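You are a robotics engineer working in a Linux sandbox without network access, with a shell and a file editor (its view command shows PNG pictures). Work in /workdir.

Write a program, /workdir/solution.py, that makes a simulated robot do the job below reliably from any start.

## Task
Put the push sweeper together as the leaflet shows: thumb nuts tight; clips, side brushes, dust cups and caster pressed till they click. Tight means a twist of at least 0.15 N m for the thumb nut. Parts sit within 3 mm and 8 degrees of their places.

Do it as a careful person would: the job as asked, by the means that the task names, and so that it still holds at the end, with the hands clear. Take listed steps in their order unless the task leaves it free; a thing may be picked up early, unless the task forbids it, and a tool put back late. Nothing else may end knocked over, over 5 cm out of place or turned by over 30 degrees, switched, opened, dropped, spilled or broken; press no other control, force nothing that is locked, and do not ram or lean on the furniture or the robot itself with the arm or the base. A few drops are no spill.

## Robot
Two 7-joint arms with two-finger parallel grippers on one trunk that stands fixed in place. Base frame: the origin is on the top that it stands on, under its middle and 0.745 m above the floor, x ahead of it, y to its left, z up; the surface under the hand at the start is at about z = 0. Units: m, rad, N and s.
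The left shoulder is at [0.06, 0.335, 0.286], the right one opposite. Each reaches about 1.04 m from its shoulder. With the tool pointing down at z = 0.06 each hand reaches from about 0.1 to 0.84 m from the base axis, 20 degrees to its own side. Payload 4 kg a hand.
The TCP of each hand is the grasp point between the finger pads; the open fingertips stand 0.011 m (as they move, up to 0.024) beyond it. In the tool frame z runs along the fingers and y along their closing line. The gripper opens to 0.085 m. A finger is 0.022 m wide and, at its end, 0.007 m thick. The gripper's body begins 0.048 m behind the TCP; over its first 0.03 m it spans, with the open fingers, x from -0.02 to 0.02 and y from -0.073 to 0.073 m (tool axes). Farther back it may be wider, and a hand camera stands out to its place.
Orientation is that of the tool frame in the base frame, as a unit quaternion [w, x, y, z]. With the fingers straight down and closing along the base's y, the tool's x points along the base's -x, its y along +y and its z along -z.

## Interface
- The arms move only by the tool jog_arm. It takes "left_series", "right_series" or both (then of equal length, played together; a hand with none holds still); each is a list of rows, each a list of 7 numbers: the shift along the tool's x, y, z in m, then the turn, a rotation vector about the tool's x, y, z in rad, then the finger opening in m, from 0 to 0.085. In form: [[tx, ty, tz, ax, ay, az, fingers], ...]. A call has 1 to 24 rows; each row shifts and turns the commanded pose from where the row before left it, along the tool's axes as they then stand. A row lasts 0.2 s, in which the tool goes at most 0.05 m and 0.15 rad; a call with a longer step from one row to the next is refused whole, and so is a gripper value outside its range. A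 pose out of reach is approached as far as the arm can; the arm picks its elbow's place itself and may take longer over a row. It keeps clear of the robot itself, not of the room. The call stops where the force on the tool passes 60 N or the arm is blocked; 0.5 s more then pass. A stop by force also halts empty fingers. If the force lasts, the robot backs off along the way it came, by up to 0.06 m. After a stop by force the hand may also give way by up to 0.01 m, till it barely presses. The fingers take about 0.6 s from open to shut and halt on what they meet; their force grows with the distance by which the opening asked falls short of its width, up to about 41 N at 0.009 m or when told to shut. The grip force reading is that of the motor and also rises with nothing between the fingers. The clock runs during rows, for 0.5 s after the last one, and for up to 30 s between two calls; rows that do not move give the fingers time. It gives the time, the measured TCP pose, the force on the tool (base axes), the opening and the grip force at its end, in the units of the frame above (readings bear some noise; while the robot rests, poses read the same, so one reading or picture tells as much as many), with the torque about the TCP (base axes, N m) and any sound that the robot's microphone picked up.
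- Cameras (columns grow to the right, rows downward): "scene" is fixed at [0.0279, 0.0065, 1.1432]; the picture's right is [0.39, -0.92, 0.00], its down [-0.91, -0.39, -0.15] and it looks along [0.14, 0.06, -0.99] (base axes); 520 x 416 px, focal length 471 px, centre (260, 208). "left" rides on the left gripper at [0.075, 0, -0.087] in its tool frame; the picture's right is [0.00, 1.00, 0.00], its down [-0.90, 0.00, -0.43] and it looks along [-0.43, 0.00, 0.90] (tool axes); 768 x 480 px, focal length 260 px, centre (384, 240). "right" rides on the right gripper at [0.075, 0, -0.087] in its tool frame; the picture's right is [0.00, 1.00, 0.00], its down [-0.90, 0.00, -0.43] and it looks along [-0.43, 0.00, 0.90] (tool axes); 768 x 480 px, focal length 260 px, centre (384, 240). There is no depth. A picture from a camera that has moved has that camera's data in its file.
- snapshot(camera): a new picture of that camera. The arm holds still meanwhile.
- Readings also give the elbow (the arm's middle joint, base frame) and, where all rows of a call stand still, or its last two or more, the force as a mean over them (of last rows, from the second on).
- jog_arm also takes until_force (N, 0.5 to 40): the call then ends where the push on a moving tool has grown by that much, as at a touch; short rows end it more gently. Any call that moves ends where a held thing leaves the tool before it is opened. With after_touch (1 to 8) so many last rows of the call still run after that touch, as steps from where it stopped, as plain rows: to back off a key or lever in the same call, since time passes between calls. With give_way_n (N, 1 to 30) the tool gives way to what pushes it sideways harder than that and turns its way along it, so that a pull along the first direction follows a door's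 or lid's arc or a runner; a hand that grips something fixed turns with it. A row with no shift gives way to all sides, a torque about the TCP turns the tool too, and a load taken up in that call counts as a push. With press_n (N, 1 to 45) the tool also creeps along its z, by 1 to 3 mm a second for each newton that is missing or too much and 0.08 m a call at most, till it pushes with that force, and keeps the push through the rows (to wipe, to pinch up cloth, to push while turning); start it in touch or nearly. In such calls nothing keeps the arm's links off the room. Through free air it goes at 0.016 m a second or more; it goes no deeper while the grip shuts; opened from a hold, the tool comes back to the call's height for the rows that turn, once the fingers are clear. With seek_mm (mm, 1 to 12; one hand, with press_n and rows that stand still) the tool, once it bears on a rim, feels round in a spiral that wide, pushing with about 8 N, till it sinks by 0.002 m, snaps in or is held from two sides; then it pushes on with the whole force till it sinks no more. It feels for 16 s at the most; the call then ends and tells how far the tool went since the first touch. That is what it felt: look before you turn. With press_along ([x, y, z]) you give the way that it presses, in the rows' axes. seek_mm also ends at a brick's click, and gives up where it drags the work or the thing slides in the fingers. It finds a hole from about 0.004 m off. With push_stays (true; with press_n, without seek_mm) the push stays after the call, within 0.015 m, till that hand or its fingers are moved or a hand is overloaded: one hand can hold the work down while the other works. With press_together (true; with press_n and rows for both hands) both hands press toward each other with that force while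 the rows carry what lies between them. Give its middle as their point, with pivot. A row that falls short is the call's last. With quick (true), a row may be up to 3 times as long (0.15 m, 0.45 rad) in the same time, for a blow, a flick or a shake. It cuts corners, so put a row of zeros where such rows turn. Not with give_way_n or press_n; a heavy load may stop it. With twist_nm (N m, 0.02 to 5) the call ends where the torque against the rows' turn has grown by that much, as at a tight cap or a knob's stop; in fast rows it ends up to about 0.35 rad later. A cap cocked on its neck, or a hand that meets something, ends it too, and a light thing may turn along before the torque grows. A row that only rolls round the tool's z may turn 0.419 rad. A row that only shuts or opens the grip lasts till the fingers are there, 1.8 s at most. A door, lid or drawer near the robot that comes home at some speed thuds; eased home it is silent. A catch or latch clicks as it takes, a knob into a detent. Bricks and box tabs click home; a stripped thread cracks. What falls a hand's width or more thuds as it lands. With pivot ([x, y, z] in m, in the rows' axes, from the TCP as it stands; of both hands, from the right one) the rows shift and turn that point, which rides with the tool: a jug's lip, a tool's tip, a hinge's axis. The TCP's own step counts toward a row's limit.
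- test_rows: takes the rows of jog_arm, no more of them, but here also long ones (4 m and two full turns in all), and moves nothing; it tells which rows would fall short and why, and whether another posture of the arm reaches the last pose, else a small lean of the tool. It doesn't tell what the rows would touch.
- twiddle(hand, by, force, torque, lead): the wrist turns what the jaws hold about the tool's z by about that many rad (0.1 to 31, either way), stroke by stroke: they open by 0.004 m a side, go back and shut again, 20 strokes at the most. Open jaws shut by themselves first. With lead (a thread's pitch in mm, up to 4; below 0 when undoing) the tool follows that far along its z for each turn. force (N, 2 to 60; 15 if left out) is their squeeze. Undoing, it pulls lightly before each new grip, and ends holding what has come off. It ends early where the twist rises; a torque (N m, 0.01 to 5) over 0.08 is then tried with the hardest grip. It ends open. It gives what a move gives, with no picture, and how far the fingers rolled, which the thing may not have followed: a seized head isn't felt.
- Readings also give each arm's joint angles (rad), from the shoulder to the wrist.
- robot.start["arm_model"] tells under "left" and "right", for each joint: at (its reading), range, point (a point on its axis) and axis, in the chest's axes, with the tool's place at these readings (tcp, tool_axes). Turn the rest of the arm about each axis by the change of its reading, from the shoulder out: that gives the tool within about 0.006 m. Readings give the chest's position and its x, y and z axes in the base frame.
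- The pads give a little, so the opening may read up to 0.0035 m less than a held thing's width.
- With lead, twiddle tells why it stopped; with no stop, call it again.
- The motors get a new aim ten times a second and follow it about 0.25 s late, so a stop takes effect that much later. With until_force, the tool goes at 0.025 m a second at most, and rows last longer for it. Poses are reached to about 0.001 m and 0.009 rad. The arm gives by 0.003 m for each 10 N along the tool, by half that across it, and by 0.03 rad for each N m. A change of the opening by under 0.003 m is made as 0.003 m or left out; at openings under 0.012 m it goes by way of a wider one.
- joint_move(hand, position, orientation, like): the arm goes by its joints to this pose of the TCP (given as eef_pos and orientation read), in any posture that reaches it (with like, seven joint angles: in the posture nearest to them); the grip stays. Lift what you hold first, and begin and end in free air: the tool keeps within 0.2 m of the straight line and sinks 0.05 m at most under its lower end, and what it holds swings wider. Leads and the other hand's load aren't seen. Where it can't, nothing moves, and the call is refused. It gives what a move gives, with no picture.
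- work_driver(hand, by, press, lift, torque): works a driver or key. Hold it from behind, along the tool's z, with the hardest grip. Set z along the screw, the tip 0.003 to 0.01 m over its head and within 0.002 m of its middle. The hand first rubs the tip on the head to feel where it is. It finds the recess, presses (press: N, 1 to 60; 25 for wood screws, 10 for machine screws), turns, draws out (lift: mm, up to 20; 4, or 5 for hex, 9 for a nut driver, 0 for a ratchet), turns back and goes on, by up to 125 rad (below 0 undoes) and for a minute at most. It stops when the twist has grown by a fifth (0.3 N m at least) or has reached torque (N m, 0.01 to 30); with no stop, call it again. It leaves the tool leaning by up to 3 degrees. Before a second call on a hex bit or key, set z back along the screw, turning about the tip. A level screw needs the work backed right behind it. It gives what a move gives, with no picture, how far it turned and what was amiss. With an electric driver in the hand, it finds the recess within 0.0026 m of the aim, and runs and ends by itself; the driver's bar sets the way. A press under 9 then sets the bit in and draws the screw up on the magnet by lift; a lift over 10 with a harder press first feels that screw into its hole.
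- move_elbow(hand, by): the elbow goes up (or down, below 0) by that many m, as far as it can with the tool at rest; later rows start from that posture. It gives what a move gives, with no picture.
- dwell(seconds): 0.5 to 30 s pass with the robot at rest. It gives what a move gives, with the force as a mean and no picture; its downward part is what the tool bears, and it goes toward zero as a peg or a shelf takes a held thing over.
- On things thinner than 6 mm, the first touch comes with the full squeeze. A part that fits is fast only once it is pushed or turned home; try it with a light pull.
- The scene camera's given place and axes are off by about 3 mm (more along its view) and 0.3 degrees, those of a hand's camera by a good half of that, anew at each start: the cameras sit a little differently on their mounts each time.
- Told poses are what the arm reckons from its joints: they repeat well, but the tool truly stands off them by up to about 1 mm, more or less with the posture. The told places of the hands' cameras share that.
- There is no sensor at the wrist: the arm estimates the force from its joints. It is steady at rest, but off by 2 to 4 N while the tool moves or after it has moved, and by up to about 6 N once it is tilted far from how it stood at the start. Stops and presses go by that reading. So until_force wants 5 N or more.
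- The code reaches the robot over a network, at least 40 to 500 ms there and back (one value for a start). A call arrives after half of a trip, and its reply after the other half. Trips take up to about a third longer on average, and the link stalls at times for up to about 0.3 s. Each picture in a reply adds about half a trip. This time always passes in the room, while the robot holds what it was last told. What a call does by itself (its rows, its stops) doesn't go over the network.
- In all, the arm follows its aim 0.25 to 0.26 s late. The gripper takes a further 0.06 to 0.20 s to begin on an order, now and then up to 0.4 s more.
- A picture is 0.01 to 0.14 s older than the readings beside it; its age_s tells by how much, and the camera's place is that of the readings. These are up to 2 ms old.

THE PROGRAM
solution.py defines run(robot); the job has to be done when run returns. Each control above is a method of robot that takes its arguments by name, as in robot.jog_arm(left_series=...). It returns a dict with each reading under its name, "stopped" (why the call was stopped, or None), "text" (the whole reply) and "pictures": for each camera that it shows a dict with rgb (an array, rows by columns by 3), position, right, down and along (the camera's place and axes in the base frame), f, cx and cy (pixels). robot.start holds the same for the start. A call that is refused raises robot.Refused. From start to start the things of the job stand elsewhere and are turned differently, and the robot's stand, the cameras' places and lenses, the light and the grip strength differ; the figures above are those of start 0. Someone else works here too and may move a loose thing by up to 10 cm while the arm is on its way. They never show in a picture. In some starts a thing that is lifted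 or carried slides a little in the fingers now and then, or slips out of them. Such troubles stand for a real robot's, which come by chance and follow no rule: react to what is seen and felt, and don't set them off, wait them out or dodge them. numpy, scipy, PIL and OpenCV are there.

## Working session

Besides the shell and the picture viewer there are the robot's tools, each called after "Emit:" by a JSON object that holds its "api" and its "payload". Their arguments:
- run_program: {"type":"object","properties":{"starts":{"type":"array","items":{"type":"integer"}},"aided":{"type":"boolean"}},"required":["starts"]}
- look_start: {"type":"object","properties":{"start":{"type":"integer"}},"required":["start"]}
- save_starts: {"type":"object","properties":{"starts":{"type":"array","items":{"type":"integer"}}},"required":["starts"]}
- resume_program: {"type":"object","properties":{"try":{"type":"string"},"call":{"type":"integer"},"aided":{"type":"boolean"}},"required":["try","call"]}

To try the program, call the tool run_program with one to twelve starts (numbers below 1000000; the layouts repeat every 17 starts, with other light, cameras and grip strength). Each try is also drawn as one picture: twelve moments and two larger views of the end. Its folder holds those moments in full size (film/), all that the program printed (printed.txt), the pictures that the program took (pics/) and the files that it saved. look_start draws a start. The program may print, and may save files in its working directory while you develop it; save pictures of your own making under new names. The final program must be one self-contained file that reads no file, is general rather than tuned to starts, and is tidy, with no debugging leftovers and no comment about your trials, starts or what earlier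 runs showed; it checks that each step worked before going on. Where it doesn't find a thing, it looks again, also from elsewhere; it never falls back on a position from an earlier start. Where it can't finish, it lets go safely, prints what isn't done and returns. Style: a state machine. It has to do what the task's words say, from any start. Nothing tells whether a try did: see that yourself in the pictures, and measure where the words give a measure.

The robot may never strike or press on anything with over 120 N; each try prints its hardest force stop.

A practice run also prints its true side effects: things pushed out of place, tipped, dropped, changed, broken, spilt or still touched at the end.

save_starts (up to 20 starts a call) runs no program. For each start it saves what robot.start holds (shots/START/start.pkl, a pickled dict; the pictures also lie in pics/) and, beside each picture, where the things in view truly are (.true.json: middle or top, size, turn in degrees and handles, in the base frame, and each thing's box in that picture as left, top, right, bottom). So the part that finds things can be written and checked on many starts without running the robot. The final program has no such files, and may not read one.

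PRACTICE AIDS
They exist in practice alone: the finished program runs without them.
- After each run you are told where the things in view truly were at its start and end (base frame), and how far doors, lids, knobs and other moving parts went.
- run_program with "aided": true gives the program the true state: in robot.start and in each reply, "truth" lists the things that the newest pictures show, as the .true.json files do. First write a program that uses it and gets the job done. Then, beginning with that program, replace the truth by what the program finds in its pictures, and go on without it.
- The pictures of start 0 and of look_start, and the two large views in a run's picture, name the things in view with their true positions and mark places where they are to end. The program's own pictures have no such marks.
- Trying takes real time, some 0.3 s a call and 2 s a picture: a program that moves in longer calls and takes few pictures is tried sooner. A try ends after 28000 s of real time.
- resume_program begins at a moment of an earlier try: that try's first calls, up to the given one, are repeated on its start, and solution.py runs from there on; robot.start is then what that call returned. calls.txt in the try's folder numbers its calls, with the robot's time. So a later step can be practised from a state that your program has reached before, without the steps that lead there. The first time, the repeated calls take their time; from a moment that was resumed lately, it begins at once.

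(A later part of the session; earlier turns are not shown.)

View /workdir/runs/024_start66/film.png

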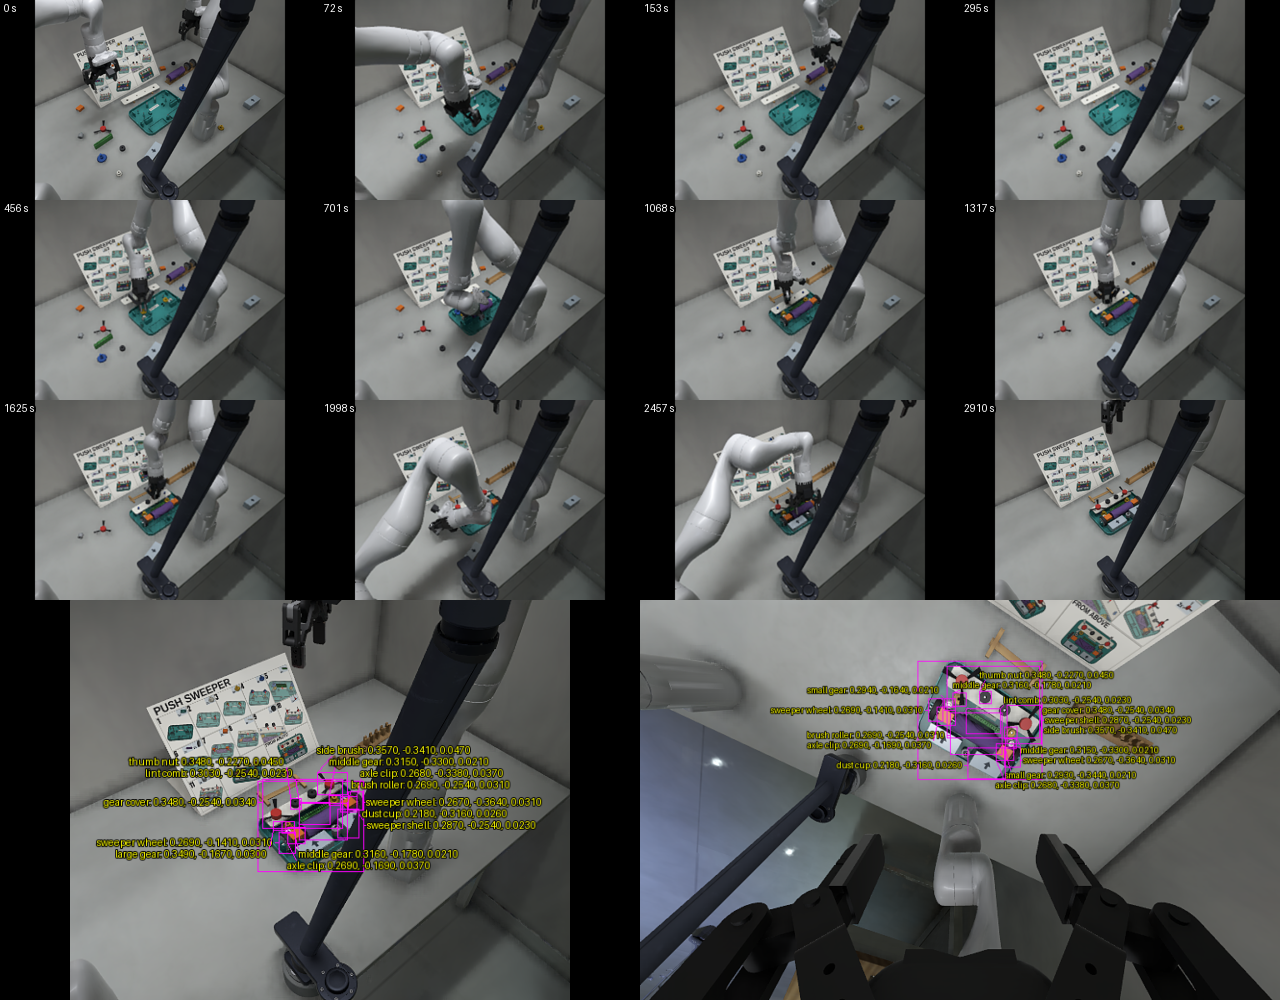

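```bash
cd /workdir && cat src/k_job.py | sed -n 1,290p
```

```text
# ---------------------------------------------------------------- the job

class State(Enum):
    GET_BEARINGS = auto()
    SURVEY = auto()
    CHOOSE = auto()
    SEARCH = auto()
    APPROACH = auto()
    GRASP = auto()
    SET_ASIDE = auto()
    ALIGN = auto()
    INSERT = auto()
    START_THREAD = auto()
    SCREW_DOWN = auto()
    TIGHTEN = auto()
    RELEASE = auto()
    CHECK = auto()
    PRESS = auto()
    RECORD = auto()
    RECOVER = auto()
    FIND_SHELL = auto()
    GIVE_UP = auto()
    CLEAR_HANDS = auto()
    DONE = auto()


PATIENCE = 70                   # rounds of the state machine that one part may take
AIMS = np.array([(0, 0), (0, 0), (0.8, 0), (-0.8, 0), (0, 0.8), (0, -0.8), (1.7, 0), (-1.7, 0), (1, 1.5), (-1, -1.5),
                 (1, -1.5), (-1, 1.5), (2.7, 0), (-2.7, 0)]) * MM        # along and across the pads
PITCH, NEARLY_DOWN, NUDGE, TIGHT = 1.0 * MM, 0.4 * MM, 0.075, 0.21


def off(a, b):  # dbg
    d = inverse(b) @ a  # dbg
    return f'{(d[:3, 3] / MM).round(2)} {(turn_of(d) / DEG).round(1)}'  # dbg


class Job:
    """The state machine: each state is the method of the same name, and returns the next state."""

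    def __init__(self, robot):
        self.robot, self.room = robot, Room()
        self.arms = left, right = Arm(robot, "left", self.room), Arm(robot, "right", self.room)
        left.other, right.other = right, left
        self.scout, self.planner = Scout(self.room, self.arms), Planner(self.room, self.arms)
        self.begin_afresh()

    def begin_afresh(self):
        """Forgets what concerned only the part just fitted."""
        self.plan, self.setback, self.staged = None, None, False
        self.rounds, self.troubles = 0, 0
        self.last_place, self.leads = None, []
        self.is_placed = self.is_tight = self.has_slid_down = self.room.heard_click = False
        self.rejections = 0                             # of the way in which the part sits, since it was last taken

    def run(self, state=State.GET_BEARINGS):
        while state is not State.DONE:
            dbg(state.name, self.arms[0].reading['time'])
            try:
                state = getattr(self, state.name.lower())()
            except Setback as setback:
                print(f"{state.name}: {setback}")
                self.setback, self.troubles, self.rounds = setback, self.troubles + 1, self.rounds + 2
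                state = State.RECOVER if self.rounds < PATIENCE + 12 else State.GIVE_UP
        left = [f"{kind.name} ({len(self.room.open_places[kind])})" for kind in self.room.wanted]
        print("not done: " + ", ".join(left) if left else "the sweeper is put together")

    @property
    def arm(self):
        return self.plan.arm

    @property
    def kind(self):
        return self.plan.part.kind

    @property
    def placed(self):
        """The part as it will be at the end of its trip."""
        plan = self.plan
        return Part(plan.part.shape, plan.goal if plan.place is None else self.room.shell.frame @ plan.goal, self.kind)

    def seat(self, above=0.0):
        """The tool's pose when the part is so far above the end of its trip."""
        return shifted(self.placed.frame @ self.plan.grasp, EZ * above)

    def hover(self):
        """The tool's pose before it comes down to take the part."""
        return backed_off(self.plan.part.frame @ self.plan.grasp, rise_of(self.plan.part))

    def gap(self):
        return self.arm.tool[2, 3] - self.seat()[2, 3]

    def sits(self, part, place):
        height = part and part.height_over(self.room.shell.frame @ place)
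        return height is not None and height < part.kind.headroom

    # ---- finding things

    def get_bearings(self):
        room = self.room
        for arm in self.arms:
            centres, radii = arm.chain.beads(arm.posture[None], FULL_OPEN)
            room.widen(centres[0], radii)
            room.widen(arm.chain.shoulder, 0.1)
        room.widen(np.zeros(3), 0.2)
        if self.troubles:
            for arm in self.arms:
                arm.slide(arm.aim @ spun(EY * 0.15 * self.troubles * (-1) ** self.troubles))
        views = [arm.look() for arm in self.arms]
        shell, agreement = find_shell(views)
        leaflet, legibility = find_leaflet(views, shell)
        dbg('  bearings', round(agreement, 2), round(legibility, 2))
        if agreement < 0.2:
            raise Setback("the shell is not in sight")
        room.shell, room.leaflet = Thing(SHELL, shell), Thing(LEAFLET, leaflet)
        room.widen(room.leaflet.corners, 0)
        self.scout.stake_out(room.shell, ELBOW_ROOM)
        self.scout.doubt(room.shell.centre, 0.5)
        for arm in self.arms:
            arm.slide(shifted(arm.aim, EZ * (0.38 - arm.aim[2, 3])), 0.03)
        return State.SURVEY

    def survey(self):
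        room, scout = self.room, self.scout
        for arm in self.arms:
            if not arm.calibrated:
                for view in scout.calibrate(arm):
                    scout.notice(view)
                for _ in range(3):
                    scout.look_round([arm])
        for _ in range(6):
            if all(sum(part.kind is kind and part.evidence > 0.2 for part in room.loose) >= len(kind.places) for kind in KINDS):
                break
            scout.look_round()
        scout.surroundings = LEAST_ROOM
        dbg([(p.kind.name, round(p.evidence, 2)) for p in sorted(self.room.parts, key=lambda p: KINDS.index(p.kind))])
        return State.CHOOSE

    def choose(self):
        room, self.plan, self.is_placed, self.room.hoped = self.room, None, False, 0.0
        self.rounds += 1
        if not room.wanted or self.rounds > PATIENCE:
            return State.CLEAR_HANDS
        kind = room.wanted[0]
        places = room.open_places[kind]
        parts = sorted((part for part in room.loose if part.kind is kind and part.is_sure),
                       key=lambda part: -part.trust - max(part.evidence, part.studied))[:len(places)]
        if len(parts) < len(places):
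            return State.SEARCH
        for part in parts:
            if not part.studied and (kind is CASTER or not part.is_upright or self.troubles > 1):
                self.scout.study(part)
                return State.CHOOSE
        parts, may_stage = [part for part in parts if room.is_in_shell(part.centre)][:1] or parts, not self.staged
        for part, place in itertools.product(parts, places):
            if self.sits(part, place):
                parts, places, may_stage = [part], [place], False
        self.plan, self.leads = self.planner.best(parts, places, may_stage), []
        if self.plan is None or self.plan.cost > 5:
            for part in parts:
                self.scout.stake_out(part, ELBOW_ROOM)
            self.plan = self.planner.best(parts, places, may_stage)
        for beyond in (0.015, 0.035, 0.065, 0.1, 0.15):
            if self.plan is None:
                room.hoped = beyond * ~room.walled
                self.plan = self.planner.best(parts, places, may_stage)
        if self.plan is None:
            for part in parts:
                part.studied = False
            raise Setback(f"no grasp on the {kind.name} can be reached")
        dbg('PLAN', kind.name, self.plan.arm.side, round(self.plan.cost, 2), 'staged' if self.plan.place is None else self.plan.place[:3, 3], self.plan.part.centre.round(3), 'w', round(self.plan.width / MM, 1), 'lean', round(math.acos(np.clip(-(self.plan.part.frame @ self.plan.grasp)[2, 2], -1, 1)) / DEG), round(math.acos(np.clip(-self.seat()[2, 2], -1, 1)) / DEG))
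        take = self.plan.part.frame @ self.plan.grasp
        room.hope_only_for(self.arm.extents(self.arm.chain.solve(np.array([take, self.hover(), self.seat()]))[0]))
        return State.APPROACH

    def search(self):
        """One step in the search for a part: at doubtful sightings, where it last was, then everywhere."""
        room, scout, kind, last = self.room, self.scout, self.room.wanted[0], self.last_place
        unsure = [part for part in room.loose if part.kind is kind and not part.is_sure
                  and not any(other.kind is kind and other.overlaps(part) for other in scout.dismissed)]
        likely = [part for part in unsure if part.evidence > 0.12 or len(self.leads) == 1]
        if likely:
            scout.study(max(likely, key=lambda part: part.evidence))
            return State.CHOOSE
        if not self.leads:
            if last is not None:
                scout.doubt(last, 0.15)
                self.leads += [scout.look_round] * (0 if room.is_in_shell(last, 0.02) else 2)
                self.leads += [partial(scout.rummage, kind, last, 0.08)]
            self.leads += [scout.look_round] * 3 + [partial(scout.rummage, kind, room.shell.centre, 0.14)]
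            self.leads += [partial(scout.doubt, room.shell.centre, 0.7)] + [scout.look_round] * 8 + [scout.dismissed.clear]
        self.leads.pop(0)()
        return State.CHOOSE

    # ---- taking a part

    def approach(self):
        arm, part, planned, hover = self.arm, self.plan.part, self.plan.part.frame, self.hover()
        arm.other.park([hover, self.seat(0.05)])
        if not arm.can_open_wide(arm.chain.solve(hover[None])[0][0]):
            arm.set_grip(self.plan.width + 2 * self.plan.play)
        arm.travel(hover)
        arm.open_wide()
        self.last_place = part.centre
        if self.plan.place is not None and self.sits(part, self.plan.place) and (self.rejections < 2 or self.kind.threaded):
            self.room.parts.remove(part)
            return State.RELEASE
        score = self.scout.notice(arm.look()).get(part, 0)
        if not part.studied and score < part.kind.doubt + 0.1:
            part.evidence = min(part.evidence, 0.3)
        is_there = part in self.room.parts and part.is_sure
        dbg('  seen', round(score, 2), is_there, off(part.frame, planned))
        is_as_planned = norm(apply(planned, part.shape.centre) - part.centre) < 0.012 and (
            norm(turn_of(part.frame @ inverse(planned))) < 20 * DEG)
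        return State.GRASP if is_there and is_as_planned and self.planner.can_take(self.plan) else State.CHOOSE

    def grasp(self):
        plan, arm, part, room = self.plan, self.arm, self.plan.part, self.room
        arm.grip = min(plan.width + 2 * plan.play, FULL_OPEN)
        arm.slide(backed_off(part.frame @ plan.grasp, 0.03))
        free = leeway((1, 1, 1), (3, 3, 3)) if part.askew else leeway((20, 20, 0.4), (0, 0, 20))
        frame, agreement = refit(arm.look(), part, leeway((3, 3, 0), (0, 0, 3)) * (not part.askew), free,
                                 others=[room.shell] + room.fitted)
        dbg('  close', round(agreement, 2), off(frame, part.frame))
        part.evidence, part.studied = 0.3, False
        if agreement < 0.45 * part.score:
            raise Setback(f"the {part.kind.name} is no longer where it was")
        target = frame @ plan.grasp
        if not arm.sink(target, unit((backed_off(target, 1) - target)[:3, 3])):
            raise Setback(f"the fingers met something on their way to the {part.kind.name}")
        arm.set_grip(0)
        missed = inverse(arm.tool) @ target
        dbg('  width', round(arm.opening / MM, 1), 'missed', off(target, arm.tool), arm.force)
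        if abs(arm.opening - plan.width) > 2 * MM + 0.03 * plan.width:
            raise Setback(f"the fingers don't find the {part.kind.name} as it was seen")
        plan.grasp = plan.grasp @ inverse(pose(missed[:3, 3] * (1, 0, 1), turn(turn_of(missed) * EY)))
        room.parts.remove(part)
        room.stands += [part.stand] * bool(part.stand)
        arm.load, plan.width = Part(part.shape, inverse(plan.grasp), part.kind), arm.opening
        room.heard_click, self.rejections = False, 0
        arm.slide(shifted(arm.aim, EZ * rise_of(part)))
        return State.SET_ASIDE if plan.place is None else State.ALIGN

    def follow_load(self, view):
        """Takes note of how the part lies between the pads; tells whether it has slid or turned there."""
        arm, tool = self.arm, view.told @ inverse(CAMERA)
        load, axes = arm.load.at(tool @ arm.load.frame), arm.level_axes
        outline = Outline(view, load)
        stayed = outline.agreement(settle([outline], load, leeway((0.4, 0.4, 0.7), (0.5, 1, 1)), axes, (3, 2, 2)))
        choices = [refit(view, load, leeway((along, 0, down), (0, 14, 0)),
                         leeway((along + 0.3, 0.4, down + 0.3), (0.5, 8, 1)), axes) for along, down in ((0, 8), (5, 0))]
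        choices = [(agreement - 0.06 * order, frame) for order, (frame, agreement) in enumerate(choices)
                   if load.at(frame).centre[2] < load.centre[2] + MM]
        agreement, frame = max(choices, key=lambda choice: choice[0], default=(0, load.frame))
        shift, twist = load.offset_from(frame)
        has_slid = agreement > max(stayed + 0.18, 0.5) and (shift > 1.2 * MM or twist > 3 * DEG)
        dbg('  load', round(stayed, 2), round(agreement, 2), ((load.at(frame).centre - load.centre) @ axes / MM).round(1), round(twist / DEG, 1), round(arm.opening / MM, 1), 'SLID' * int(has_slid))
        load = load.at(frame) if has_slid else load
        if load.shape.radius > 0.04:        # a long part shows even how it has settled
            frame, agreement = fit(view, load, leeway((1.5, 0.5, 2), (1, 3, 1.5)), axes)
            dbg('  settled', round(agreement, 2), ((load.at(frame).centre - load.centre) @ axes / MM).round(1), (turn_of(frame @ inverse(load.frame)) @ axes / DEG).round(1))
            load = load.at(frame) if agreement > 0.62 else load
        arm.load.frame = inverse(tool) @ load.frame
        self.plan.grasp = inverse(arm.load.frame)
        return has_slid

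    def carry_on(self, places):
        """Finds a new goal for the part in the fingers."""
        plan = self.planner.onward(self.plan, places)
        self.plan = plan or replace(self.plan, goal=self.plan.part.frame, place=None)
        return State.SET_ASIDE if self.plan.place is None else State.ALIGN

    def set_aside(self):
        arm, part = self.arm, self.placed
        arm.other.park([arm.tool, self.seat(0.05)])
        arm.travel(self.seat(rise_of(part)))
        view = arm.look()
        has_slid = self.follow_load(view)
        self.scout.notice(view, [arm.carried])
        if self.rounds < PATIENCE and (has_slid or any(other.overlaps(part) for other in self.room.loose if other.is_sure)):
            self.rounds += 4
            return self.carry_on([])
        arm.slide(self.seat(0.015))
        arm.sink(self.seat(0.5 * MM))
        part.evidence, self.last_place, self.staged = 0.25, part.centre, True
        self.room.parts.append(part)
        self.let_go(WIDE_PLAY)
        self.scout.notice(arm.look())
```

```bash
cd /workdir && cat src/k_job.py | sed -n 290,545p
```

```text
        self.scout.notice(arm.look())
        return State.CHOOSE

    def let_go(self, play):
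        arm = self.arm
        arm.load = None
        arm.set_grip(max(arm.opening, self.plan.width + 2 * play))
        arm.slide(backed_off(arm.aim, max(CARRY_HEIGHT + 0.025 - arm.aim[2, 3], 0.03)), 0.008)
        arm.open_wide()

    # ---- fitting it

    def sight(self):
        """Looks at the shell and the held part; tells whether either is far from where it was taken to be."""
        view, before = self.arm.look(), self.seat()
        self.follow_load(view)
        self.scout.track_shell(view, [self.arm.carried])
        dbg('  seat', off(self.seat(), before))
        return norm(self.seat()[:3, 3] - before[:3, 3]) > 0.012 or norm(turn_of(self.seat() @ inverse(before))) > 5 * DEG

    def align(self):
        if self.carry_on([self.plan.place]) is State.SET_ASIDE:
            return State.SET_ASIDE
        arm, high = self.arm, rise_of(self.placed)
        arm.other.park([arm.tool, self.seat(0.05)])
        arm.travel(self.seat(high))
        if not self.sight():
            arm.slide(self.seat(self.kind.entry + 4 * MM))
            if not self.sight():
                return State.INSERT
            arm.slide(shifted(arm.aim, EZ * (high - self.gap())))
        self.rounds += 4
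        return State.ALIGN if self.rounds < PATIENCE else self.carry_on([])

    def insert(self):
        arm, kind = self.arm, self.kind
        low = kind.entry - 3 * MM if kind is NUT else 0.5 * MM
        for attempt, aim in enumerate(AIMS @ arm.level_axes.T[:2]):
            if attempt:
                arm.slide(shifted(arm.aim, EZ * (kind.entry + 4 * MM - self.gap())), 4 * MM)
                self.sight()
                arm.slide(shifted(self.seat(kind.entry + 3 * MM), aim), 4 * MM)
            enough = min((2.2 + 0.4 * attempt + 1.3 * kind.clicks) * MM, kind.entry / 2)
            enough = kind.entry + 1.2 * MM if kind is NUT else enough
            target = shifted(self.seat(low), aim)
            arm.sink(target)
            for share in (0.25, -0.25, 0.5) * kind.meshes:
                if enough < self.gap() < kind.entry - 4 * MM:
                    arm.sink(nudged(target, np.r_[0, 0, 0, EZ * share * kind.period], self.placed.centre))
            dbg('  insert', attempt, 'gap', round(self.gap() / MM, 1), ((arm.tool[:3, 3] - self.seat()[:3, 3]) @ self.room.shell.frame[:3, :2] / MM).round(1), arm.force)
            if self.gap() < enough:
                break
        else:
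            raise Setback(f"the {kind.name} doesn't go into its place")
        self.is_placed = True
        for force in (18, 30) * kind.clicks:
            if not self.room.heard_click:
                arm.push_down(force)
                dbg('  push', force, 'gap', round(self.gap() / MM, 1), arm.force, self.room.heard_click)
        return State.START_THREAD if kind is NUT else State.RELEASE

    def start_thread(self):
        arm = self.arm
        arm.push_down(8, np.tile(np.r_[0, 0, 0, EZ * STROKE / 16], (16, 1)))
        dbg('  started', round(self.gap() / MM, 1), arm.force, round(arm.twist, 3))
        self.has_slid_down = self.gap() < 3.5 * MM
        return State.RELEASE

    def height_of_nut(self):
        """How far the nut between the open fingers stands above its seat, as the camera sees it."""
        view = self.arm.look()
        before = self.seat()  # dbg
        self.scout.track_shell(view, [self.placed])
        nut = self.scout.at_place(self.placed, [view])
        dbg('  gap', round(self.gap() / MM, 1), 'shell yaw', round(yaw_of(self.room.shell.frame) / DEG, 1), off(self.seat(), before), self.arm.posture.round(2))
        if nut is None:
            raise Setback("the thumb nut is not on its stud")
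        return nut.height_over(self.placed.frame)

    def grip_nut(self, height, depth):
        """Takes the nut at the beginning of a stroke, and bears down on it as far as the arm gives by that depth."""
        arm = self.arm
        arm.slide(self.seat(height))
        arm.set_grip(0)
        if abs(arm.opening - self.plan.width) > 2.5 * MM:
            raise Setback("the fingers don't find the thumb nut")
        arm.step(shifted(arm.aim, -EZ * depth), 2 * MM)

    def free_nut(self):
        arm = self.arm
        arm.step(shifted(arm.aim, EZ * (arm.tool[2, 3] - arm.aim[2, 3])), 2 * MM)
        arm.set_grip(self.plan.width + 2 * WIDE_PLAY)

    def screw_down(self):
        arm, lead, midway = self.arm, PITCH * STROKE / math.tau, spun(EZ * STROKE / 2)
        arm.other.park([self.seat(0.05) @ midway])
        arm.travel(self.seat(0.05) @ midway)
        arm.grip = self.plan.width + 2 * WIDE_PLAY
        arm.slide(self.seat(NUT.entry + 4 * MM) @ midway)
        for _ in range(10):
            levels = np.arange(self.height_of_nut(), NEARLY_DOWN + lead, -lead)[:3]
            if not len(levels):
                return State.TIGHTEN
            for level in levels:
                self.grip_nut(level, 2 * MM)
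                is_stiff = arm.roll(STROKE, 0.2, PITCH, twist_nm=0.35)
                dbg('  stroke', is_stiff, round(arm.twist, 2), arm.force) if is_stiff else 0
                self.free_nut()
                if is_stiff:
                    break
        raise Setback("the thumb nut doesn't run down its thread")

    def turn_against_twist(self, idle):
        """One short stroke, bearing down to hold the shell; gives the turn after which the nut felt tight, if it did."""
        arm, twists, before = self.arm, [], self.room.shell.frame
        self.grip_nut(0, 7 * MM)
        while len(twists) < 3 or len(twists) < 14 and np.mean(twists[-3:]) < TIGHT:
            arm.roll(NUDGE, NUDGE)
            twists.append(arm.twist - idle)
        dbg('  twists', np.round(twists, 2), arm.force, off(arm.tool, self.seat()))
        self.free_nut()
        is_down = self.height_of_nut() < 0.8 * MM
        dragged = norm(turn_of(self.room.shell.frame @ inverse(before)))
        if is_down and (np.mean(twists[-3:]) >= TIGHT or dragged > 5 * DEG):
            return len(twists) * NUDGE - dragged
        return math.inf

    def tighten(self):
        """The twist is read against that of an empty stroke. A tight nut resists again as soon as it is taken anew."""
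        arm, idle, has_resisted = self.arm, [], False
        arm.slide(self.seat(MM))
        for _ in range(9):
            arm.roll(1.5 * NUDGE, 2 * NUDGE)
            idle.append(arm.twist)
        dbg('  idle', np.round(idle, 2))
        for _ in range(12):
            free_turn = self.turn_against_twist(np.mean(idle))
            if has_resisted and free_turn < 30 * DEG:
                self.is_tight = True
                return State.RELEASE
            has_resisted = math.isfinite(free_turn)
        self.rounds += PATIENCE // 4
        raise Setback("the thumb nut doesn't get tight")

    def release(self):
        self.is_placed = True
        self.let_go(CLOSE_PLAY)
        return State.CHECK

    def check(self):
        scout, kind, view = self.scout, self.kind, self.arm.look()
        scout.track_shell(view, [self.placed])
        self.last_place, found = self.placed.centre, scout.at_place(self.placed, [view])
        if self.is_tight or kind.clicks and self.room.heard_click:
            return State.RECORD
        if self.has_slid_down:
            overturned = scout.at_place(self.placed.at(self.placed.frame @ NUT.rests[-1]), [view])
            if overturned and overturned.score > 0.85 * (found.score if found else 0):
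                self.has_slid_down = False
                return self.reject(overturned, "the thumb nut is upside down")
        if not self.sits(found, self.plan.place):
            views = scout.views_of(self.placed.centre, 0.7 * self.placed.shape.radius)
            found = scout.at_place(self.placed, views)
        if not self.sits(found, self.plan.place):
            return self.reject(found, f"the {kind.name} doesn't sit in its place")
        return State.SCREW_DOWN if kind is NUT else State.PRESS if kind.clicks else State.RECORD

    def reject(self, part, reason):
        """The part counts as loose again, and is looked for if it wasn't seen."""
        print(reason)
        self.room.parts += [part] * bool(part)
        self.rejections, self.troubles, self.rounds = self.rejections + 1, self.troubles + 1, self.rounds + 2
        return State.CHOOSE

    def press(self):
        arm, tool = self.arm, self.planner.pressing(self.arm, self.placed)
        if tool is not None:
            arm.other.park([tool])
            arm.travel(shifted(tool, EZ * 0.04))
            arm.set_grip(0)
            arm.slide(shifted(tool, EZ * 0.01))
            arm.sink(tool)
            for force in (25, 35, 45):
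                if not self.room.heard_click:
                    arm.push_down(force)
                    dbg('  press', force, off(arm.tool, tool), arm.force, self.room.heard_click)
            arm.slide(shifted(tool, EZ * 0.04))
            arm.open_wide()
        if self.room.heard_click:
            return State.RECORD
        return self.reject(replace(self.placed, evidence=0.25), f"the {self.kind.name} doesn't click")

    def record(self):
        plan, room = self.plan, self.room
        room.parts.append(Part(plan.part.shape, plan.goal, self.kind, fitted=True))
        room.open_places[self.kind] = [place for place in room.open_places[self.kind] if place is not plan.place]
        self.begin_afresh()
        return State.CHOOSE

    # ---- setbacks, and the end

    def recover(self):
        """Frees the hand from where the setback left it."""
        if self.room.shell is None:
            return State.GET_BEARINGS
        if self.plan:
            arm = self.arm
            if isinstance(self.setback, Slip):
                self.last_place = apply(arm.tool, apply(inverse(self.plan.grasp), self.kind.shape.centre))
                self.is_placed |= self.plan.place is not None and norm((self.last_place - self.placed.centre)[:2]) < 4 * MM
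            elif not self.scout.has_lost_shell:
                self.planner.shun(arm, arm.tool)
            self.is_placed |= bool(self.kind.clicks and arm.load and self.room.heard_click)
            if arm.load and not self.is_placed:
                arm.step(shifted(arm.aim, EZ * max(CARRY_HEIGHT - arm.carried.corners[:, 2].min(), 0)), 8 * MM)
            else:
                self.let_go(CLOSE_PLAY if self.is_placed else self.plan.play)
        return State.FIND_SHELL if self.scout.has_lost_shell else self.take_up_again([])

    def find_shell(self):
        self.scout.find_shell_again()
        return self.take_up_again([self.plan.place] if self.plan and self.plan.place is not None else [])

    def take_up_again(self, places):
        """The state in which the work goes on after a setback; a part in the fingers may go to these places."""
        if self.is_placed:
            return State.CHECK
        if self.plan and self.arm.load:
            return self.carry_on(places)
        if self.plan:
            self.scout.notice(self.arm.look())
        return State.CHOOSE if all(arm.calibrated for arm in self.arms) or self.rounds > PATIENCE else State.SURVEY

    def give_up(self):
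        """Sets down what is still held, straight below where it is, and lifts the open hands."""
        for arm in self.arms:
            with suppress(Setback):
                if arm.load:
                    arm.sink(shifted(arm.aim, -EZ * arm.carried.corners[:, 2].min()))
            arm.load = None
            with suppress(Setback):
                arm.set_grip(arm.opening + 2 * CLOSE_PLAY)
                arm.step(backed_off(arm.aim, max(0.15 - arm.aim[2, 3], 0)), 8 * MM)
        return State.CLEAR_HANDS

    def clear_hands(self):
        for arm in self.arms:
            with suppress(Setback):
                arm.park()
        return State.DONE


def run(robot):
    Job(robot).run()
```

```bash
cd /workdir && cat src/j_scout.py
```

```text
# ---------------------------------------------------------------- keeping track of what is on the table

SEEN_IN_PASSING = leeway((10, 10, 0.7), (0.25, 0.25, 10))
ELBOW_ROOM, LEAST_ROOM = 0.105, 0.06


class Scout:
    """Looks round with the hands' cameras and keeps the room's list of things up to date."""

    def __init__(self, room, arms):
        self.room, self.arms = room, arms
        self.cells = table_grid(0.03)[0]
        self.unseen = np.zeros(len(self.cells))
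        self.surroundings = ELBOW_ROOM
        self.dismissed, self.has_lost_shell = [], False

    def stake_out(self, thing, radius):
        """A thing shows that there is table under it and room about it."""
        self.room.widen(thing.centre if isinstance(thing, Part) else thing.corners, radius)
        self.room.on_table = np.vstack([self.room.on_table, thing.corners[::7, :2]])

    # ---- what one view tells

    def track_shell(self, view, others=()):
        """Fits the shell to the view, as far as that shows it."""
        shell, hiding = self.room.shell, self.room.fitted + list(others)
        shell = shell.at(flat_pose(*shell.frame[:2, 3], yaw_of(shell.frame)))
        share = view.shows(apply(shell.frame, SHELL.points[::20]), others).mean()
        if share < 0.05:
            return

        def fitted_from(frame):
            return refit(view, shell.at(frame), leeway((5, 5, 0), (0, 0, 2)), SEEN_IN_PASSING, others=hiding)

        frame, agreement = fitted_from(shell.frame)
        if agreement < 0.55 and share > 0.15:
            fingers = apply(view.told @ inverse(CAMERA), np.zeros(3))
            moved, better = max((fitted_from(sweep(view, shell, np.arange(-15, 15.1, 1.5) * DEG, 19, hiding, about))
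                                 for about in (shell.centre, fingers)), key=lambda result: result[1])
            frame, agreement = (moved, better) if better > agreement + 0.05 else (frame, agreement)
        dbg('  shell', round(share, 2), round(agreement, 2), off(frame, shell.frame)) if agreement < 0.55 or norm(frame - shell.frame)[:3].max() > 0.02 else 0
        if agreement > 0.42:
            self.room.shell = shell.at(frame)
        elif share > 0.15:
            self.has_lost_shell = True
            raise Setback("the shell doesn't show where it should be")

    def find_shell_again(self):
        """Looks for the shell from higher up, round about where it last was."""
        room, views = self.room, []
        probes = room.shell.centre + lattice((0.24, 0.24, 0), 0.04)

        def merit(viewpoint):
            novelty = min([norm(view.eye - viewpoint.eye) for view in views] + [0.2])
            return viewpoint.shows(probes).mean() * novelty

        for _ in range(4):
            views.append(self.best_view(
                self.arms, lambda arm: arm.postures_about(room.shell.centre, 700, (0, 0.15), (0.2, 0.3), 0.3), merit))
            frame, agreement = find_shell(views, [part for part in room.parts if part.fitted], room.fixtures())
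            dbg('  found shell', round(agreement, 2), off(frame, room.shell.frame))
            if agreement > 0.45:
                room.shell, self.has_lost_shell = Thing(SHELL, frame), False
                return self.stake_out(room.shell, LEAST_ROOM)
        raise Setback("the shell is not to be found")

    def notice(self, view, held=()):
        """Takes in all that a view shows; gives the score of each part that is in it."""
        room = self.room
        self.track_shell(view, held)
        finder = Finder(view, [Thing(SHELL_BULK, room.shell.frame), *held], room.wanted)
        scores = {}
        for sighting in filter(self.is_likely, finder.parts(room.loose)):
            part = self.take_in(sighting, view.eye)
            if part:
                scores[part] = sighting.score
        for part in room.loose:
            if part not in scores and finder.misses(part):
                dbg('  missed', part.kind.name, part.centre, round(part.evidence, 2))
                room.parts.remove(part)
            elif part in scores and part.is_sure:
                self.stake_out(part, self.surroundings)
        self.unseen[self.covered_by(view)] *= 0.1
        dbg('  notice', [f'{p.kind.name[:7]}{s:.2f}' + '^' * (not p.is_upright) for p, s in scores.items()])
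        return scores

    def is_likely(self, part):
        foot = part.centre[None] * (1, 1, 0) + EZ * MM
        things = self.room.fixtures() + [arm.chain.column() for arm in self.arms] + self.room.stands * (not part.kind.perch)
        return all(thing.distance(foot)[0] > 0 for thing in things)

    def take_in(self, new, eye):
        """Merges a sighting with what is known to lie there; gives the part that it stands for, if any."""
        rivals = [old for old in self.room.loose if old.overlaps(new)]
        part = max((old for old in rivals if old.kind is new.kind), key=lambda old: old.trust, default=new)
        if any(old is not part and (old.studied or old.trust + 0.3 * old.evidence > new.trust + 0.3 * part.evidence)
               for old in rivals):
            return None
        self.room.parts = [old for old in self.room.parts if old not in rivals] + [part]
        if all(norm(eye - other) > 0.03 for other in part.eyes):
            part.evidence = min(part.evidence + max(new.score - new.kind.doubt, 0), 1)
            part.eyes += (eye,)
        shift, twist = part.offset_from(new.frame)
        is_near = new.seen_from < 0.3
        if part.studied and not (is_near and shift > 7 * MM and new.score > new.kind.doubt + 0.15):
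            return part
        if twist > 25 * DEG and 0.7 * part.trust < new.trust < part.trust / 0.7:
            part.evidence = min(part.evidence, 0.3)
        if is_near or new.trust > part.trust:
            part.move_to(new.frame)
            part.score, part.seen_from, part.studied, part.askew = new.score, new.seen_from, False, False
        return part

    # ---- looking for things

    def covered_by(self, viewpoint):
        """The cells of the table that a camera sees well."""
        distances = norm(self.cells - viewpoint.eye)
        seen = (distances < 0.5) & (viewpoint.eye[2] > 0.6 * distances) & (self.unseen > 0)
        seen[seen] = viewpoint.shows(self.cells[seen], [Thing(SHELL_BULK, self.room.shell.frame)], 0.015)
        return seen

    def doubt(self, around, spread):
        """Marks the table about a point as wanting a look."""
        cells, room = self.cells, self.room
        near = np.min([norm((cells - arm.chain.shoulder)[:, :2]) for arm in self.arms], 0) < 0.8
        free = np.all([thing.distance(cells + EZ * 0.01) > 0.01 for thing in room.fixtures() + room.clutter()], 0)
        before = apply(inverse(room.leaflet.frame), cells)[:, 0] < 0.2
        want = np.exp(-(norm((cells - around)[:, :2]) / spread) ** 2) * near * free * before
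        self.unseen = np.maximum(self.unseen, want * (want > 0.1))

    def best_view(self, arms, draw, merit):
        """Takes a picture from the best of the postures that are drawn for these arms."""
        choices = []
        for arm in arms:
            postures, tools = draw(arm)
            free = arm.margin(postures, with_other=False) > 0 if len(postures) else []
            for posture, tool in zip(postures[free][:80], tools[free]):
                viewpoint = Viewpoint(tool @ CAMERA, arm.blockers(posture, tool, FULL_OPEN, with_other=False))
                effort = 0.4 * arm.parked + 0.03 * np.abs(posture - arm.posture).max()
                choices.append((merit(viewpoint) * (1 - effort), arm, tool))
        if not choices:
            raise Setback("there is no room to take a look")
        _, arm, tool = max(choices, key=lambda choice: choice[0])
        arm.other.park([tool])
        arm.travel(tool)
        arm.open_wide()
        return arm.look()

    def look_round(self, arms=None):
        """Takes in the view that shows most of what has not been seen."""
        self.notice(self.best_view(
            arms or self.arms, lambda arm: arm.postures_about(arm.chain.shoulder, 1800, (0.15, 0.6), (0.2, 0.3), 0.5),
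            lambda viewpoint: self.unseen @ self.covered_by(viewpoint)))

    def views_of(self, point, spread, count=3):
        """Near views of what lies about a point, from different sides."""
        probes, views = point + lattice((spread, spread, 0), spread / 2), []
        hiding = [thing for thing in self.room.obstacles() if thing.distance(point[None])[0] > 5 * MM]

        def merit(viewpoint):
            novelty = min([angle_between(view.eye - point, viewpoint.eye - point) for view in views] + [50 * DEG])
            steepness = min(unit(viewpoint.eye - point)[2], 0.85)
            shown = viewpoint.shows(probes, hiding, 6 * MM).mean()
            return (shown * steepness) ** 2 * (novelty + 0.1) / max(norm(viewpoint.eye - point), 0.19 + spread / 2)

        for _ in range(count):
            views.append(self.best_view(
                self.arms, lambda arm: arm.postures_about(point, 700, (0, 0.22), (0.08, 0.18), 0.45), merit))
            self.track_shell(views[-1])
        return views

    def accept(self, part):
        """Enters a part that has been found in several views, unless it shows too poorly."""
        dbg('  located', part.kind.name, round(part.score, 2), part.centre, 'up', part.frame[2, :3], 'askew' * part.askew)
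        if part.score < max(part.kind.doubt - 0.1, 0.3) or any(
                old.kind is part.kind and old.overlaps(part) for old in self.room.fitted):
            return False
        part.evidence = 0.5
        self.room.parts = [old for old in self.room.parts if old.fitted or old.studied or not old.overlaps(part)] + [part]
        self.stake_out(part, self.surroundings)
        return True

    def study(self, part):
        """Settles from several sides what a part is, and how it lies."""
        room, kind = self.room, part.kind
        part.evidence = min(part.evidence, 0.3)
        self.dismissed.append(part)
        views = self.views_of(part.centre, 0.7 * part.shape.radius)
        room.parts.remove(part)
        others = [thing for thing in room.obstacles() if thing.distance(part.centre[None], 0.15)[0] < 0.15]
        alike = [k for k in room.wanted if k is kind or {k, kind} == {SMALL_GEAR, CASTER}]
        found = max((Locator(k, views, others).at_rest(part.centre) for k in alike), key=lambda p: p.score)
        if found.score < 0.5 and any(thing.distance(found.corners).min() < 8 * MM for thing in others):
            leaning = Locator(kind, views, others).askew(part.centre + lattice((0.025, 0.025, 0.02), 4 * MM))
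            found = leaning if leaning.score > found.score + 0.08 else found
        if self.accept(found):
            self.dismissed.remove(part)
        else:
            for view in views:
                self.notice(view)

    def rummage(self, kind, point, spread):
        """Looks for a part that may have come to lie on other things or in the shell."""
        point = point * (1, 1, 0) + EZ * 0.03
        views = self.views_of(point, 0.7 * spread, 4)
        others = [thing for thing in self.room.obstacles() if thing.distance(point[None], 0.3)[0] < 2 * spread]
        found = Locator(kind, views, others).askew(point + lattice((spread, spread, 0.025), 5 * MM))
        if not self.accept(found):
            for view in views:
                self.notice(view)

    def at_place(self, part, views):
        """The part as the views show it at or straight above the place where it is meant to be, or None."""
        kind, hiding = part.kind, self.room.fitted + [self.room.shell]
        half = min(kind.entry, 10 * MM) / 2
        raised = part.at(shifted(part.frame, EZ * (half - MM)))
        outlines = [Outline(view, raised, hiding) for view in views]
        spans = np.r_[0, 0, half + MM, 0, 0, min(kind.period / 2, 0.3) * (kind.spins is ROUND)]
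        frames = [settle(outlines, part.at(start), leeway((0.5, 0.5, 3), (2, 2, 5)), reaches=(3, 2, 2))
                  for start in [part.frame] + [outline.search(raised, spans) for outline in outlines]]
        agreements = [np.mean([outline.agreement(frame) for outline in outlines]) for frame in frames]
        best = np.argmax(np.add(agreements, 0.03 * (np.arange(len(frames)) == 0)))
        found = replace(part, frame=frames[best], score=agreements[best], evidence=0.5, studied=True)
        dbg('  placed', kind.name, len(views), np.round(agreements, 2), off(found.frame, part.frame))
        return found if found.score > 0.4 and found.height_over(part.frame) is not None else None

    def calibrate(self, arm):
        """Finds how the camera sits on its hand, by looking at the shell from all sides."""
        room, views = self.room, []
        for height, heading in ((0.16, 0), (0.1, 90), (0.16, 180), (0.1, 270)):
            tools = np.array([room.shell.frame @ flat_pose(x, y, (heading + off) * DEG) @ pose((0.02, 0, height), DOWN)
                              for x, y in ((0, 0), (0, 0.07), (0, -0.07), (0.07, 0), (-0.07, 0))
                              for off in (0, -20, 20, -40, 40)])
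            postures, slack = arm.chain.solve(tools)
            usable = (slack > 0.1) & (arm.margin(postures, with_other=False) > 0)
            if usable.any():
                arm.other.park([tools[usable.argmax()]])
                arm.travel(tools[usable.argmax()])
                views.append(arm.look())
        if len(views) < 2:
            raise Setback(f"the {arm.side} hand can't get over the shell")
        frame, mount = find_shell(views)[0], arm.mount
        for _ in range(2):
            mount, frame, agreement = calibrate(views, Thing(SHELL, frame), mount)
        dbg('calibrated', arm.side, len(views), (mount[:3, 3] / MM).round(2), (turn_of(mount) / MM).round(1), round(agreement, 2))
        room.shell = Thing(SHELL, frame)
        if agreement < 0.35:
            raise Setback(f"the {arm.side} camera's views of the shell don't agree")
        arm.mount, arm.calibrated = mount, True
        return views
```

```bash
cd /workdir && cat src/i_plan.py
```

```text
# ---------------------------------------------------------------- choosing an arm and a grasp

CARRY_HEIGHT = 0.074
WIDE_PLAY, CLOSE_PLAY = 5 * MM, 2 * MM
SECOND_TRIP, TURNING_TRIP = 1.0, 5.0         # costs
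STROKE = 120 * DEG              # the turn that a nut is given in one grip


def rise_of(thing):
    """How far a thing has to be lifted to pass over all the others."""
    return max(CARRY_HEIGHT - thing.corners[:, 2].min(), 0.03)


def backed_off(tools, rise):
    """The poses from which open fingers come down: straight above, but in the plane of their pads."""
    way = EZ - tools[..., :3, 1] * tools[..., 2:3, 1]
    result = tools.copy()
    result[..., :3, 3] += way * rise / np.maximum(way[..., 2:], 0.5)
    return result


def poise(tools, openings, weight):
    """The cost of the tool's lean, for rows of poses with one opening each; infinite where it meets the table."""
    lean, slant = np.arccos(np.clip(-tools[..., 2, 2], -1, 1)), np.abs(tools[..., 2, 1])
    cost = np.where((lean < 72 * DEG) & (slant < 0.6), weight * lean ** 2 + 5 * slant ** 2, math.inf)
    for opening in np.unique(openings):
        beads, chosen = hand_beads(round(opening / MM)), np.isfinite(cost) & (openings == opening)[:, None]
        heights = (tools[chosen][:, 2, :3] @ beads[:, :3].T + tools[chosen][:, 2, 3:] - beads[:, 3]).min(1)
        cost[chosen] += np.where(heights > 0.7 * MM, np.maximum(1 - heights / (3 * MM), 0), math.inf)
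    return cost


@lru_cache(maxsize=None)
def landings(kind):
    """The ways to set a part down: its frames when it is let go, those in which it then rests, and their costs."""
    ways = (EX,) if kind.spins is ROUND else (EX, -EX, EY, -EY)
    choices = [(rest, rest, TURNING_TRIP * trips) for rest, trips in zip(kind.rests, kind.trips)]
    choices += [(spun(way * angle * DEG) @ kind.rests[0], kind.rests[0], 1.5 * angle / max(kind.rights_itself, 30))
                for angle in range(10, kind.rights_itself + 1, 10) for way in ways]
    frames, rests, costs = zip(*((frame @ spin, rest @ spin, cost) for frame, rest, cost in choices for spin in kind.spins))
    frames = [shifted(frame, -EZ * apply(frame, kind.shape.corners)[:, 2].min()) for frame in frames]
    return np.array(frames), np.array(rests), np.array(costs)


@dataclass(eq=False)
class Plan:
    """One trip of one part."""
    arm: Arm
    part: Part
    grasp: np.ndarray           # the tool in the part's frame
    width: float
    goal: np.ndarray            # the part's frame at the end, in the shell's frame if it goes to a place
    cost: float
    place: np.ndarray = None
    play: float = WIDE_PLAY     # between the part and each open finger, where it is taken


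def cheapest(plans):
    return min((plan for plan in plans if plan and math.isfinite(plan.cost)), key=lambda plan: plan.cost, default=None)


class Planner:
    """Finds the easiest way to bring a part to a place, by way of a spot on the table where that helps."""

    def __init__(self, room, arms):
        self.room, self.arms = room, arms
        self.failures = []

    def shun(self, arm, tool):
        """Makes poses like this one dearer from now on."""
        self.failures.append((arm, tool))

    def costs(self, arm, tools, openings, rise, things, weight):
        """The cost of coming down to each pose; the rows of poses have one opening each."""
        cost = poise(tools, openings, weight)
        for tool in [tool for failed, tool in self.failures if failed is arm]:
            near = norm(tools[..., :3, 3] - tool[:3, 3]) < 0.04
            cost += near * (0.3 + 1.5 * (np.sum(tools[..., :3, :3] * tool[:3, :3], (-2, -1)) > 2.6))
        for (height, share), opening in itertools.product(((0, 1), (0.012, 0), (rise, 1)), np.unique(openings)):
            usable = np.isfinite(cost) & (openings == opening)[:, None]
            strain = arm.strain(backed_off(tools[usable], height), opening, things)
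            cost[usable] += strain if share else np.where(np.isfinite(strain), 0, math.inf)
        return cost

    def taking(self, arm, part, grasps, play, others):
        """The cost of each grasp (row) in each of its turns (column) on a part that lies so."""
        tools = part.frame @ part.kind.spins @ grasps.frames[:, None]
        return self.costs(arm, tools, grasps.widths + 2 * play, rise_of(part), others + [part], 1.5)

    def can_take(self, plan):
        """Whether the planned grasp is still free."""
        part, opening = plan.part, np.array([plan.width + 2 * plan.play])
        return math.isfinite(self.costs(plan.arm, (part.frame @ plan.grasp)[None, None], opening, rise_of(part),
                                        self.room.obstacles(part) + [part], 0)[0, 0])

    def placing(self, arm, kind, grasps, place, others):
        """The same for a part in its place."""
        there = Thing(kind.shape, self.room.shell.frame @ place)
        tools = there.frame @ kind.spins @ grasps.frames[:, None]
        cost = self.costs(arm, tools, grasps.widths + 2 * CLOSE_PLAY, rise_of(there), others, 6)
        steps = range(-1, round(STROKE / math.tau * len(ROUND)) + 2) if kind.threaded else [0]
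        return np.mean([np.roll(cost, step, 1) for step in steps], 0)

    def pressing(self, arm, part):
        """The pose in which shut fingers bear on the top of a part, or None."""
        grasps = from_above(0, part.shape.high[2] / MM)
        tools = (part.frame @ ROUND @ grasps.frames[:, None]).reshape(1, -1, 4, 4)
        cost = self.costs(arm, tools, np.zeros(1), 0.04, self.room.obstacles(), 10)[0]
        cost += 0.1 * (3 - np.sum(tools[0, :, :3, :3] * arm.tool[:3, :3], (1, 2)))
        return tools[0, cost.argmin()] if np.isfinite(cost).any() else None

    def best(self, parts, places, may_stage=True):
        """The next trip toward putting one of the parts into one of the places, or None."""
        kind = parts[0].kind
        placings = [(arm, place, self.placing(arm, kind, kind.grasps, place, self.room.obstacles()))
                    for arm in self.arms for place in places]
        least = min(placing.min() for _, _, placing in placings)
        for play, grasps in itertools.product((WIDE_PLAY, CLOSE_PLAY), (kind.grasps, kind.pinches)):
            plan = cheapest(self.direct(part, placings, play, self.room.obstacles(part)) for part in parts if part.is_upright)
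            if plan and (plan.cost < least + SECOND_TRIP + 0.8 or not may_stage):
                return plan
            staged = [self.staging(arm, part, grasps, play, placings) for part in parts for arm in self.arms
                      if part.is_upright or grasps is kind.pinches]
            plan = cheapest([plan] + staged)
            if plan:
                return plan
        return None

    def direct(self, part, placings, play, others):
        """The best trip from where a part stands straight to a place."""
        kind, plans = part.kind, []
        takings = {arm: self.taking(arm, part, kind.grasps, play, others) for arm in self.arms}
        for arm, place, placing in placings:
            costs = takings[arm].min(1) + placing.min(1)
            row = costs.argmin()
            first, last = kind.spins[takings[arm][row].argmin()], kind.spins[placing[row].argmin()]
            plans.append(Plan(arm, part, first @ kind.grasps.frames[row], kind.grasps.widths[row],
                              place @ last @ inverse(first), costs[row], place, play))
        return cheapest(plans)

    def staging(self, arm, part, grasps, play, placings):
        """The best trip of this arm that leaves the part lying better than it does."""
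        taking = self.taking(arm, part, grasps, play, self.room.obstacles(part))
        rows = np.flatnonzero(np.isfinite(taking.min(1)))
        holds = Grasps(part.kind.spins[taking.argmin(1)] @ grasps.frames, grasps.widths)[rows]
        plan = self.setting_down(arm, part, holds, taking.min(1)[rows], placings) if len(rows) else None
        return plan and replace(plan, play=play)

    def setting_down(self, arm, part, holds, so_far, placings=()):
        """The best of these holds, with a spot and a way to put the part on the table."""
        frames, rests, extra = landings(part.kind)
        others, spots = self.room.obstacles(part), self.free_spots(part)
        openings = holds.widths + 2 * WIDE_PLAY
        rough = so_far[:, None] + extra + poise(frames @ holds.frames[:, None], openings, 1.5)
        rows, columns = np.unravel_index(np.argsort(rough, None), rough.shape)
        firsts = np.sort(np.unique(rows * 100 + np.round(extra[columns] * 10), return_index=True)[1])[:12]
        rows, columns = rows[firsts], columns[firsts]
        goals = spots @ frames[columns, None]
        costs = self.costs(arm, goals @ holds.frames[rows, None], openings[rows], CARRY_HEIGHT, others, 1.5)
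        costs += (so_far[rows] + extra[columns] + SECOND_TRIP)[:, None]
        plans = []
        for spot in np.argsort(costs.min(0))[::2 if part.kind.spins is ROUND else 1][:24]:
            k = costs[:, spot].argmin()
            if not costs[k, spot] + 1 < min([plan.cost for plan in plans], default=math.inf):
                break
            staged = Part(part.shape, spots[spot] @ rests[columns[k]], part.kind)
            onward = self.outlook(staged, extra[columns[k]], placings, others) if placings else 0
            plans.append(Plan(arm, part, holds.frames[rows[k]], holds.widths[rows[k]], goals[k, spot], costs[k, spot] + onward))
        return cheapest(plans)

    def outlook(self, part, awkwardness, placings, others):
        """Roughly how hard it will be to get any farther with a part that lies so."""
        if part.is_upright:
            plan = self.direct(part, placings, WIDE_PLAY, others)
            return min(plan.cost, 4) if plan else 4
        frames, _, extra = landings(part.kind)
        pinches, better = part.kind.pinches, extra < awkwardness
        putting = poise(frames[better] @ pinches.frames[:, None], pinches.widths + 2 * WIDE_PLAY, 1.5)
        putting = (putting + extra[better] % TURNING_TRIP).min(1)
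        rows = np.isfinite(putting)
        return min([5] + [(self.taking(arm, part, pinches[rows], WIDE_PLAY, others).min(1) + putting[rows]).min() - 2
                          for arm in self.arms if rows.any()])

    def free_spots(self, part):
        """Frames, turned every way, on free spots of the table that both arms reach well."""
        room, cells = self.room, table_grid(0.02)[0]
        hull = ConvexHull(room.on_table).equations
        cells = cells[(cells[:, :2] @ hull[:, :2].T + hull[:, 2]).max(1) < -0.5 * part.shape.radius]
        things = [t for t in room.clutter() + room.fixtures() if t is not part] + [a.chain.column() for a in self.arms]
        gaps = np.min([t.distance(cells + EZ * 0.002, 0.2) for t in things], 0) - part.shape.radius
        reaches = np.abs([norm((cells - arm.chain.shoulder)[:, :2]) - 0.43 for arm in self.arms])
        costs = reaches.max(0) + 0.5 * reaches.min(0) + 4 * np.maximum(0.045 - gaps, 0) + 100 * (gaps < 0.012)
        spots = []
        while not spots or len(spots) < 7 * 12 and costs.min() < 100:
            cell = cells[costs.argmin()]
            costs[norm(cells - cell) < 0.09] = math.inf
            spots += [flat_pose(*cell[:2], yaw) for yaw in np.arange(0, 360, 30) * DEG]
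        return np.array(spots)

    def onward(self, plan, places):
        """A new goal for the part in the fingers: one of the places if that can be, else the table."""
        arm, kind = plan.arm, plan.part.kind
        hold, plans = Grasps(inverse(arm.load.frame)[None], np.array([plan.width])), []
        for place in places:
            costs = self.placing(arm, kind, hold, place, self.room.obstacles())[0]
            plans.append(replace(plan, goal=place @ kind.spins[costs.argmin()], cost=costs.min(), place=place))
        return cheapest(plans) or self.setting_down(arm, plan.part, hold, np.zeros(1))
```

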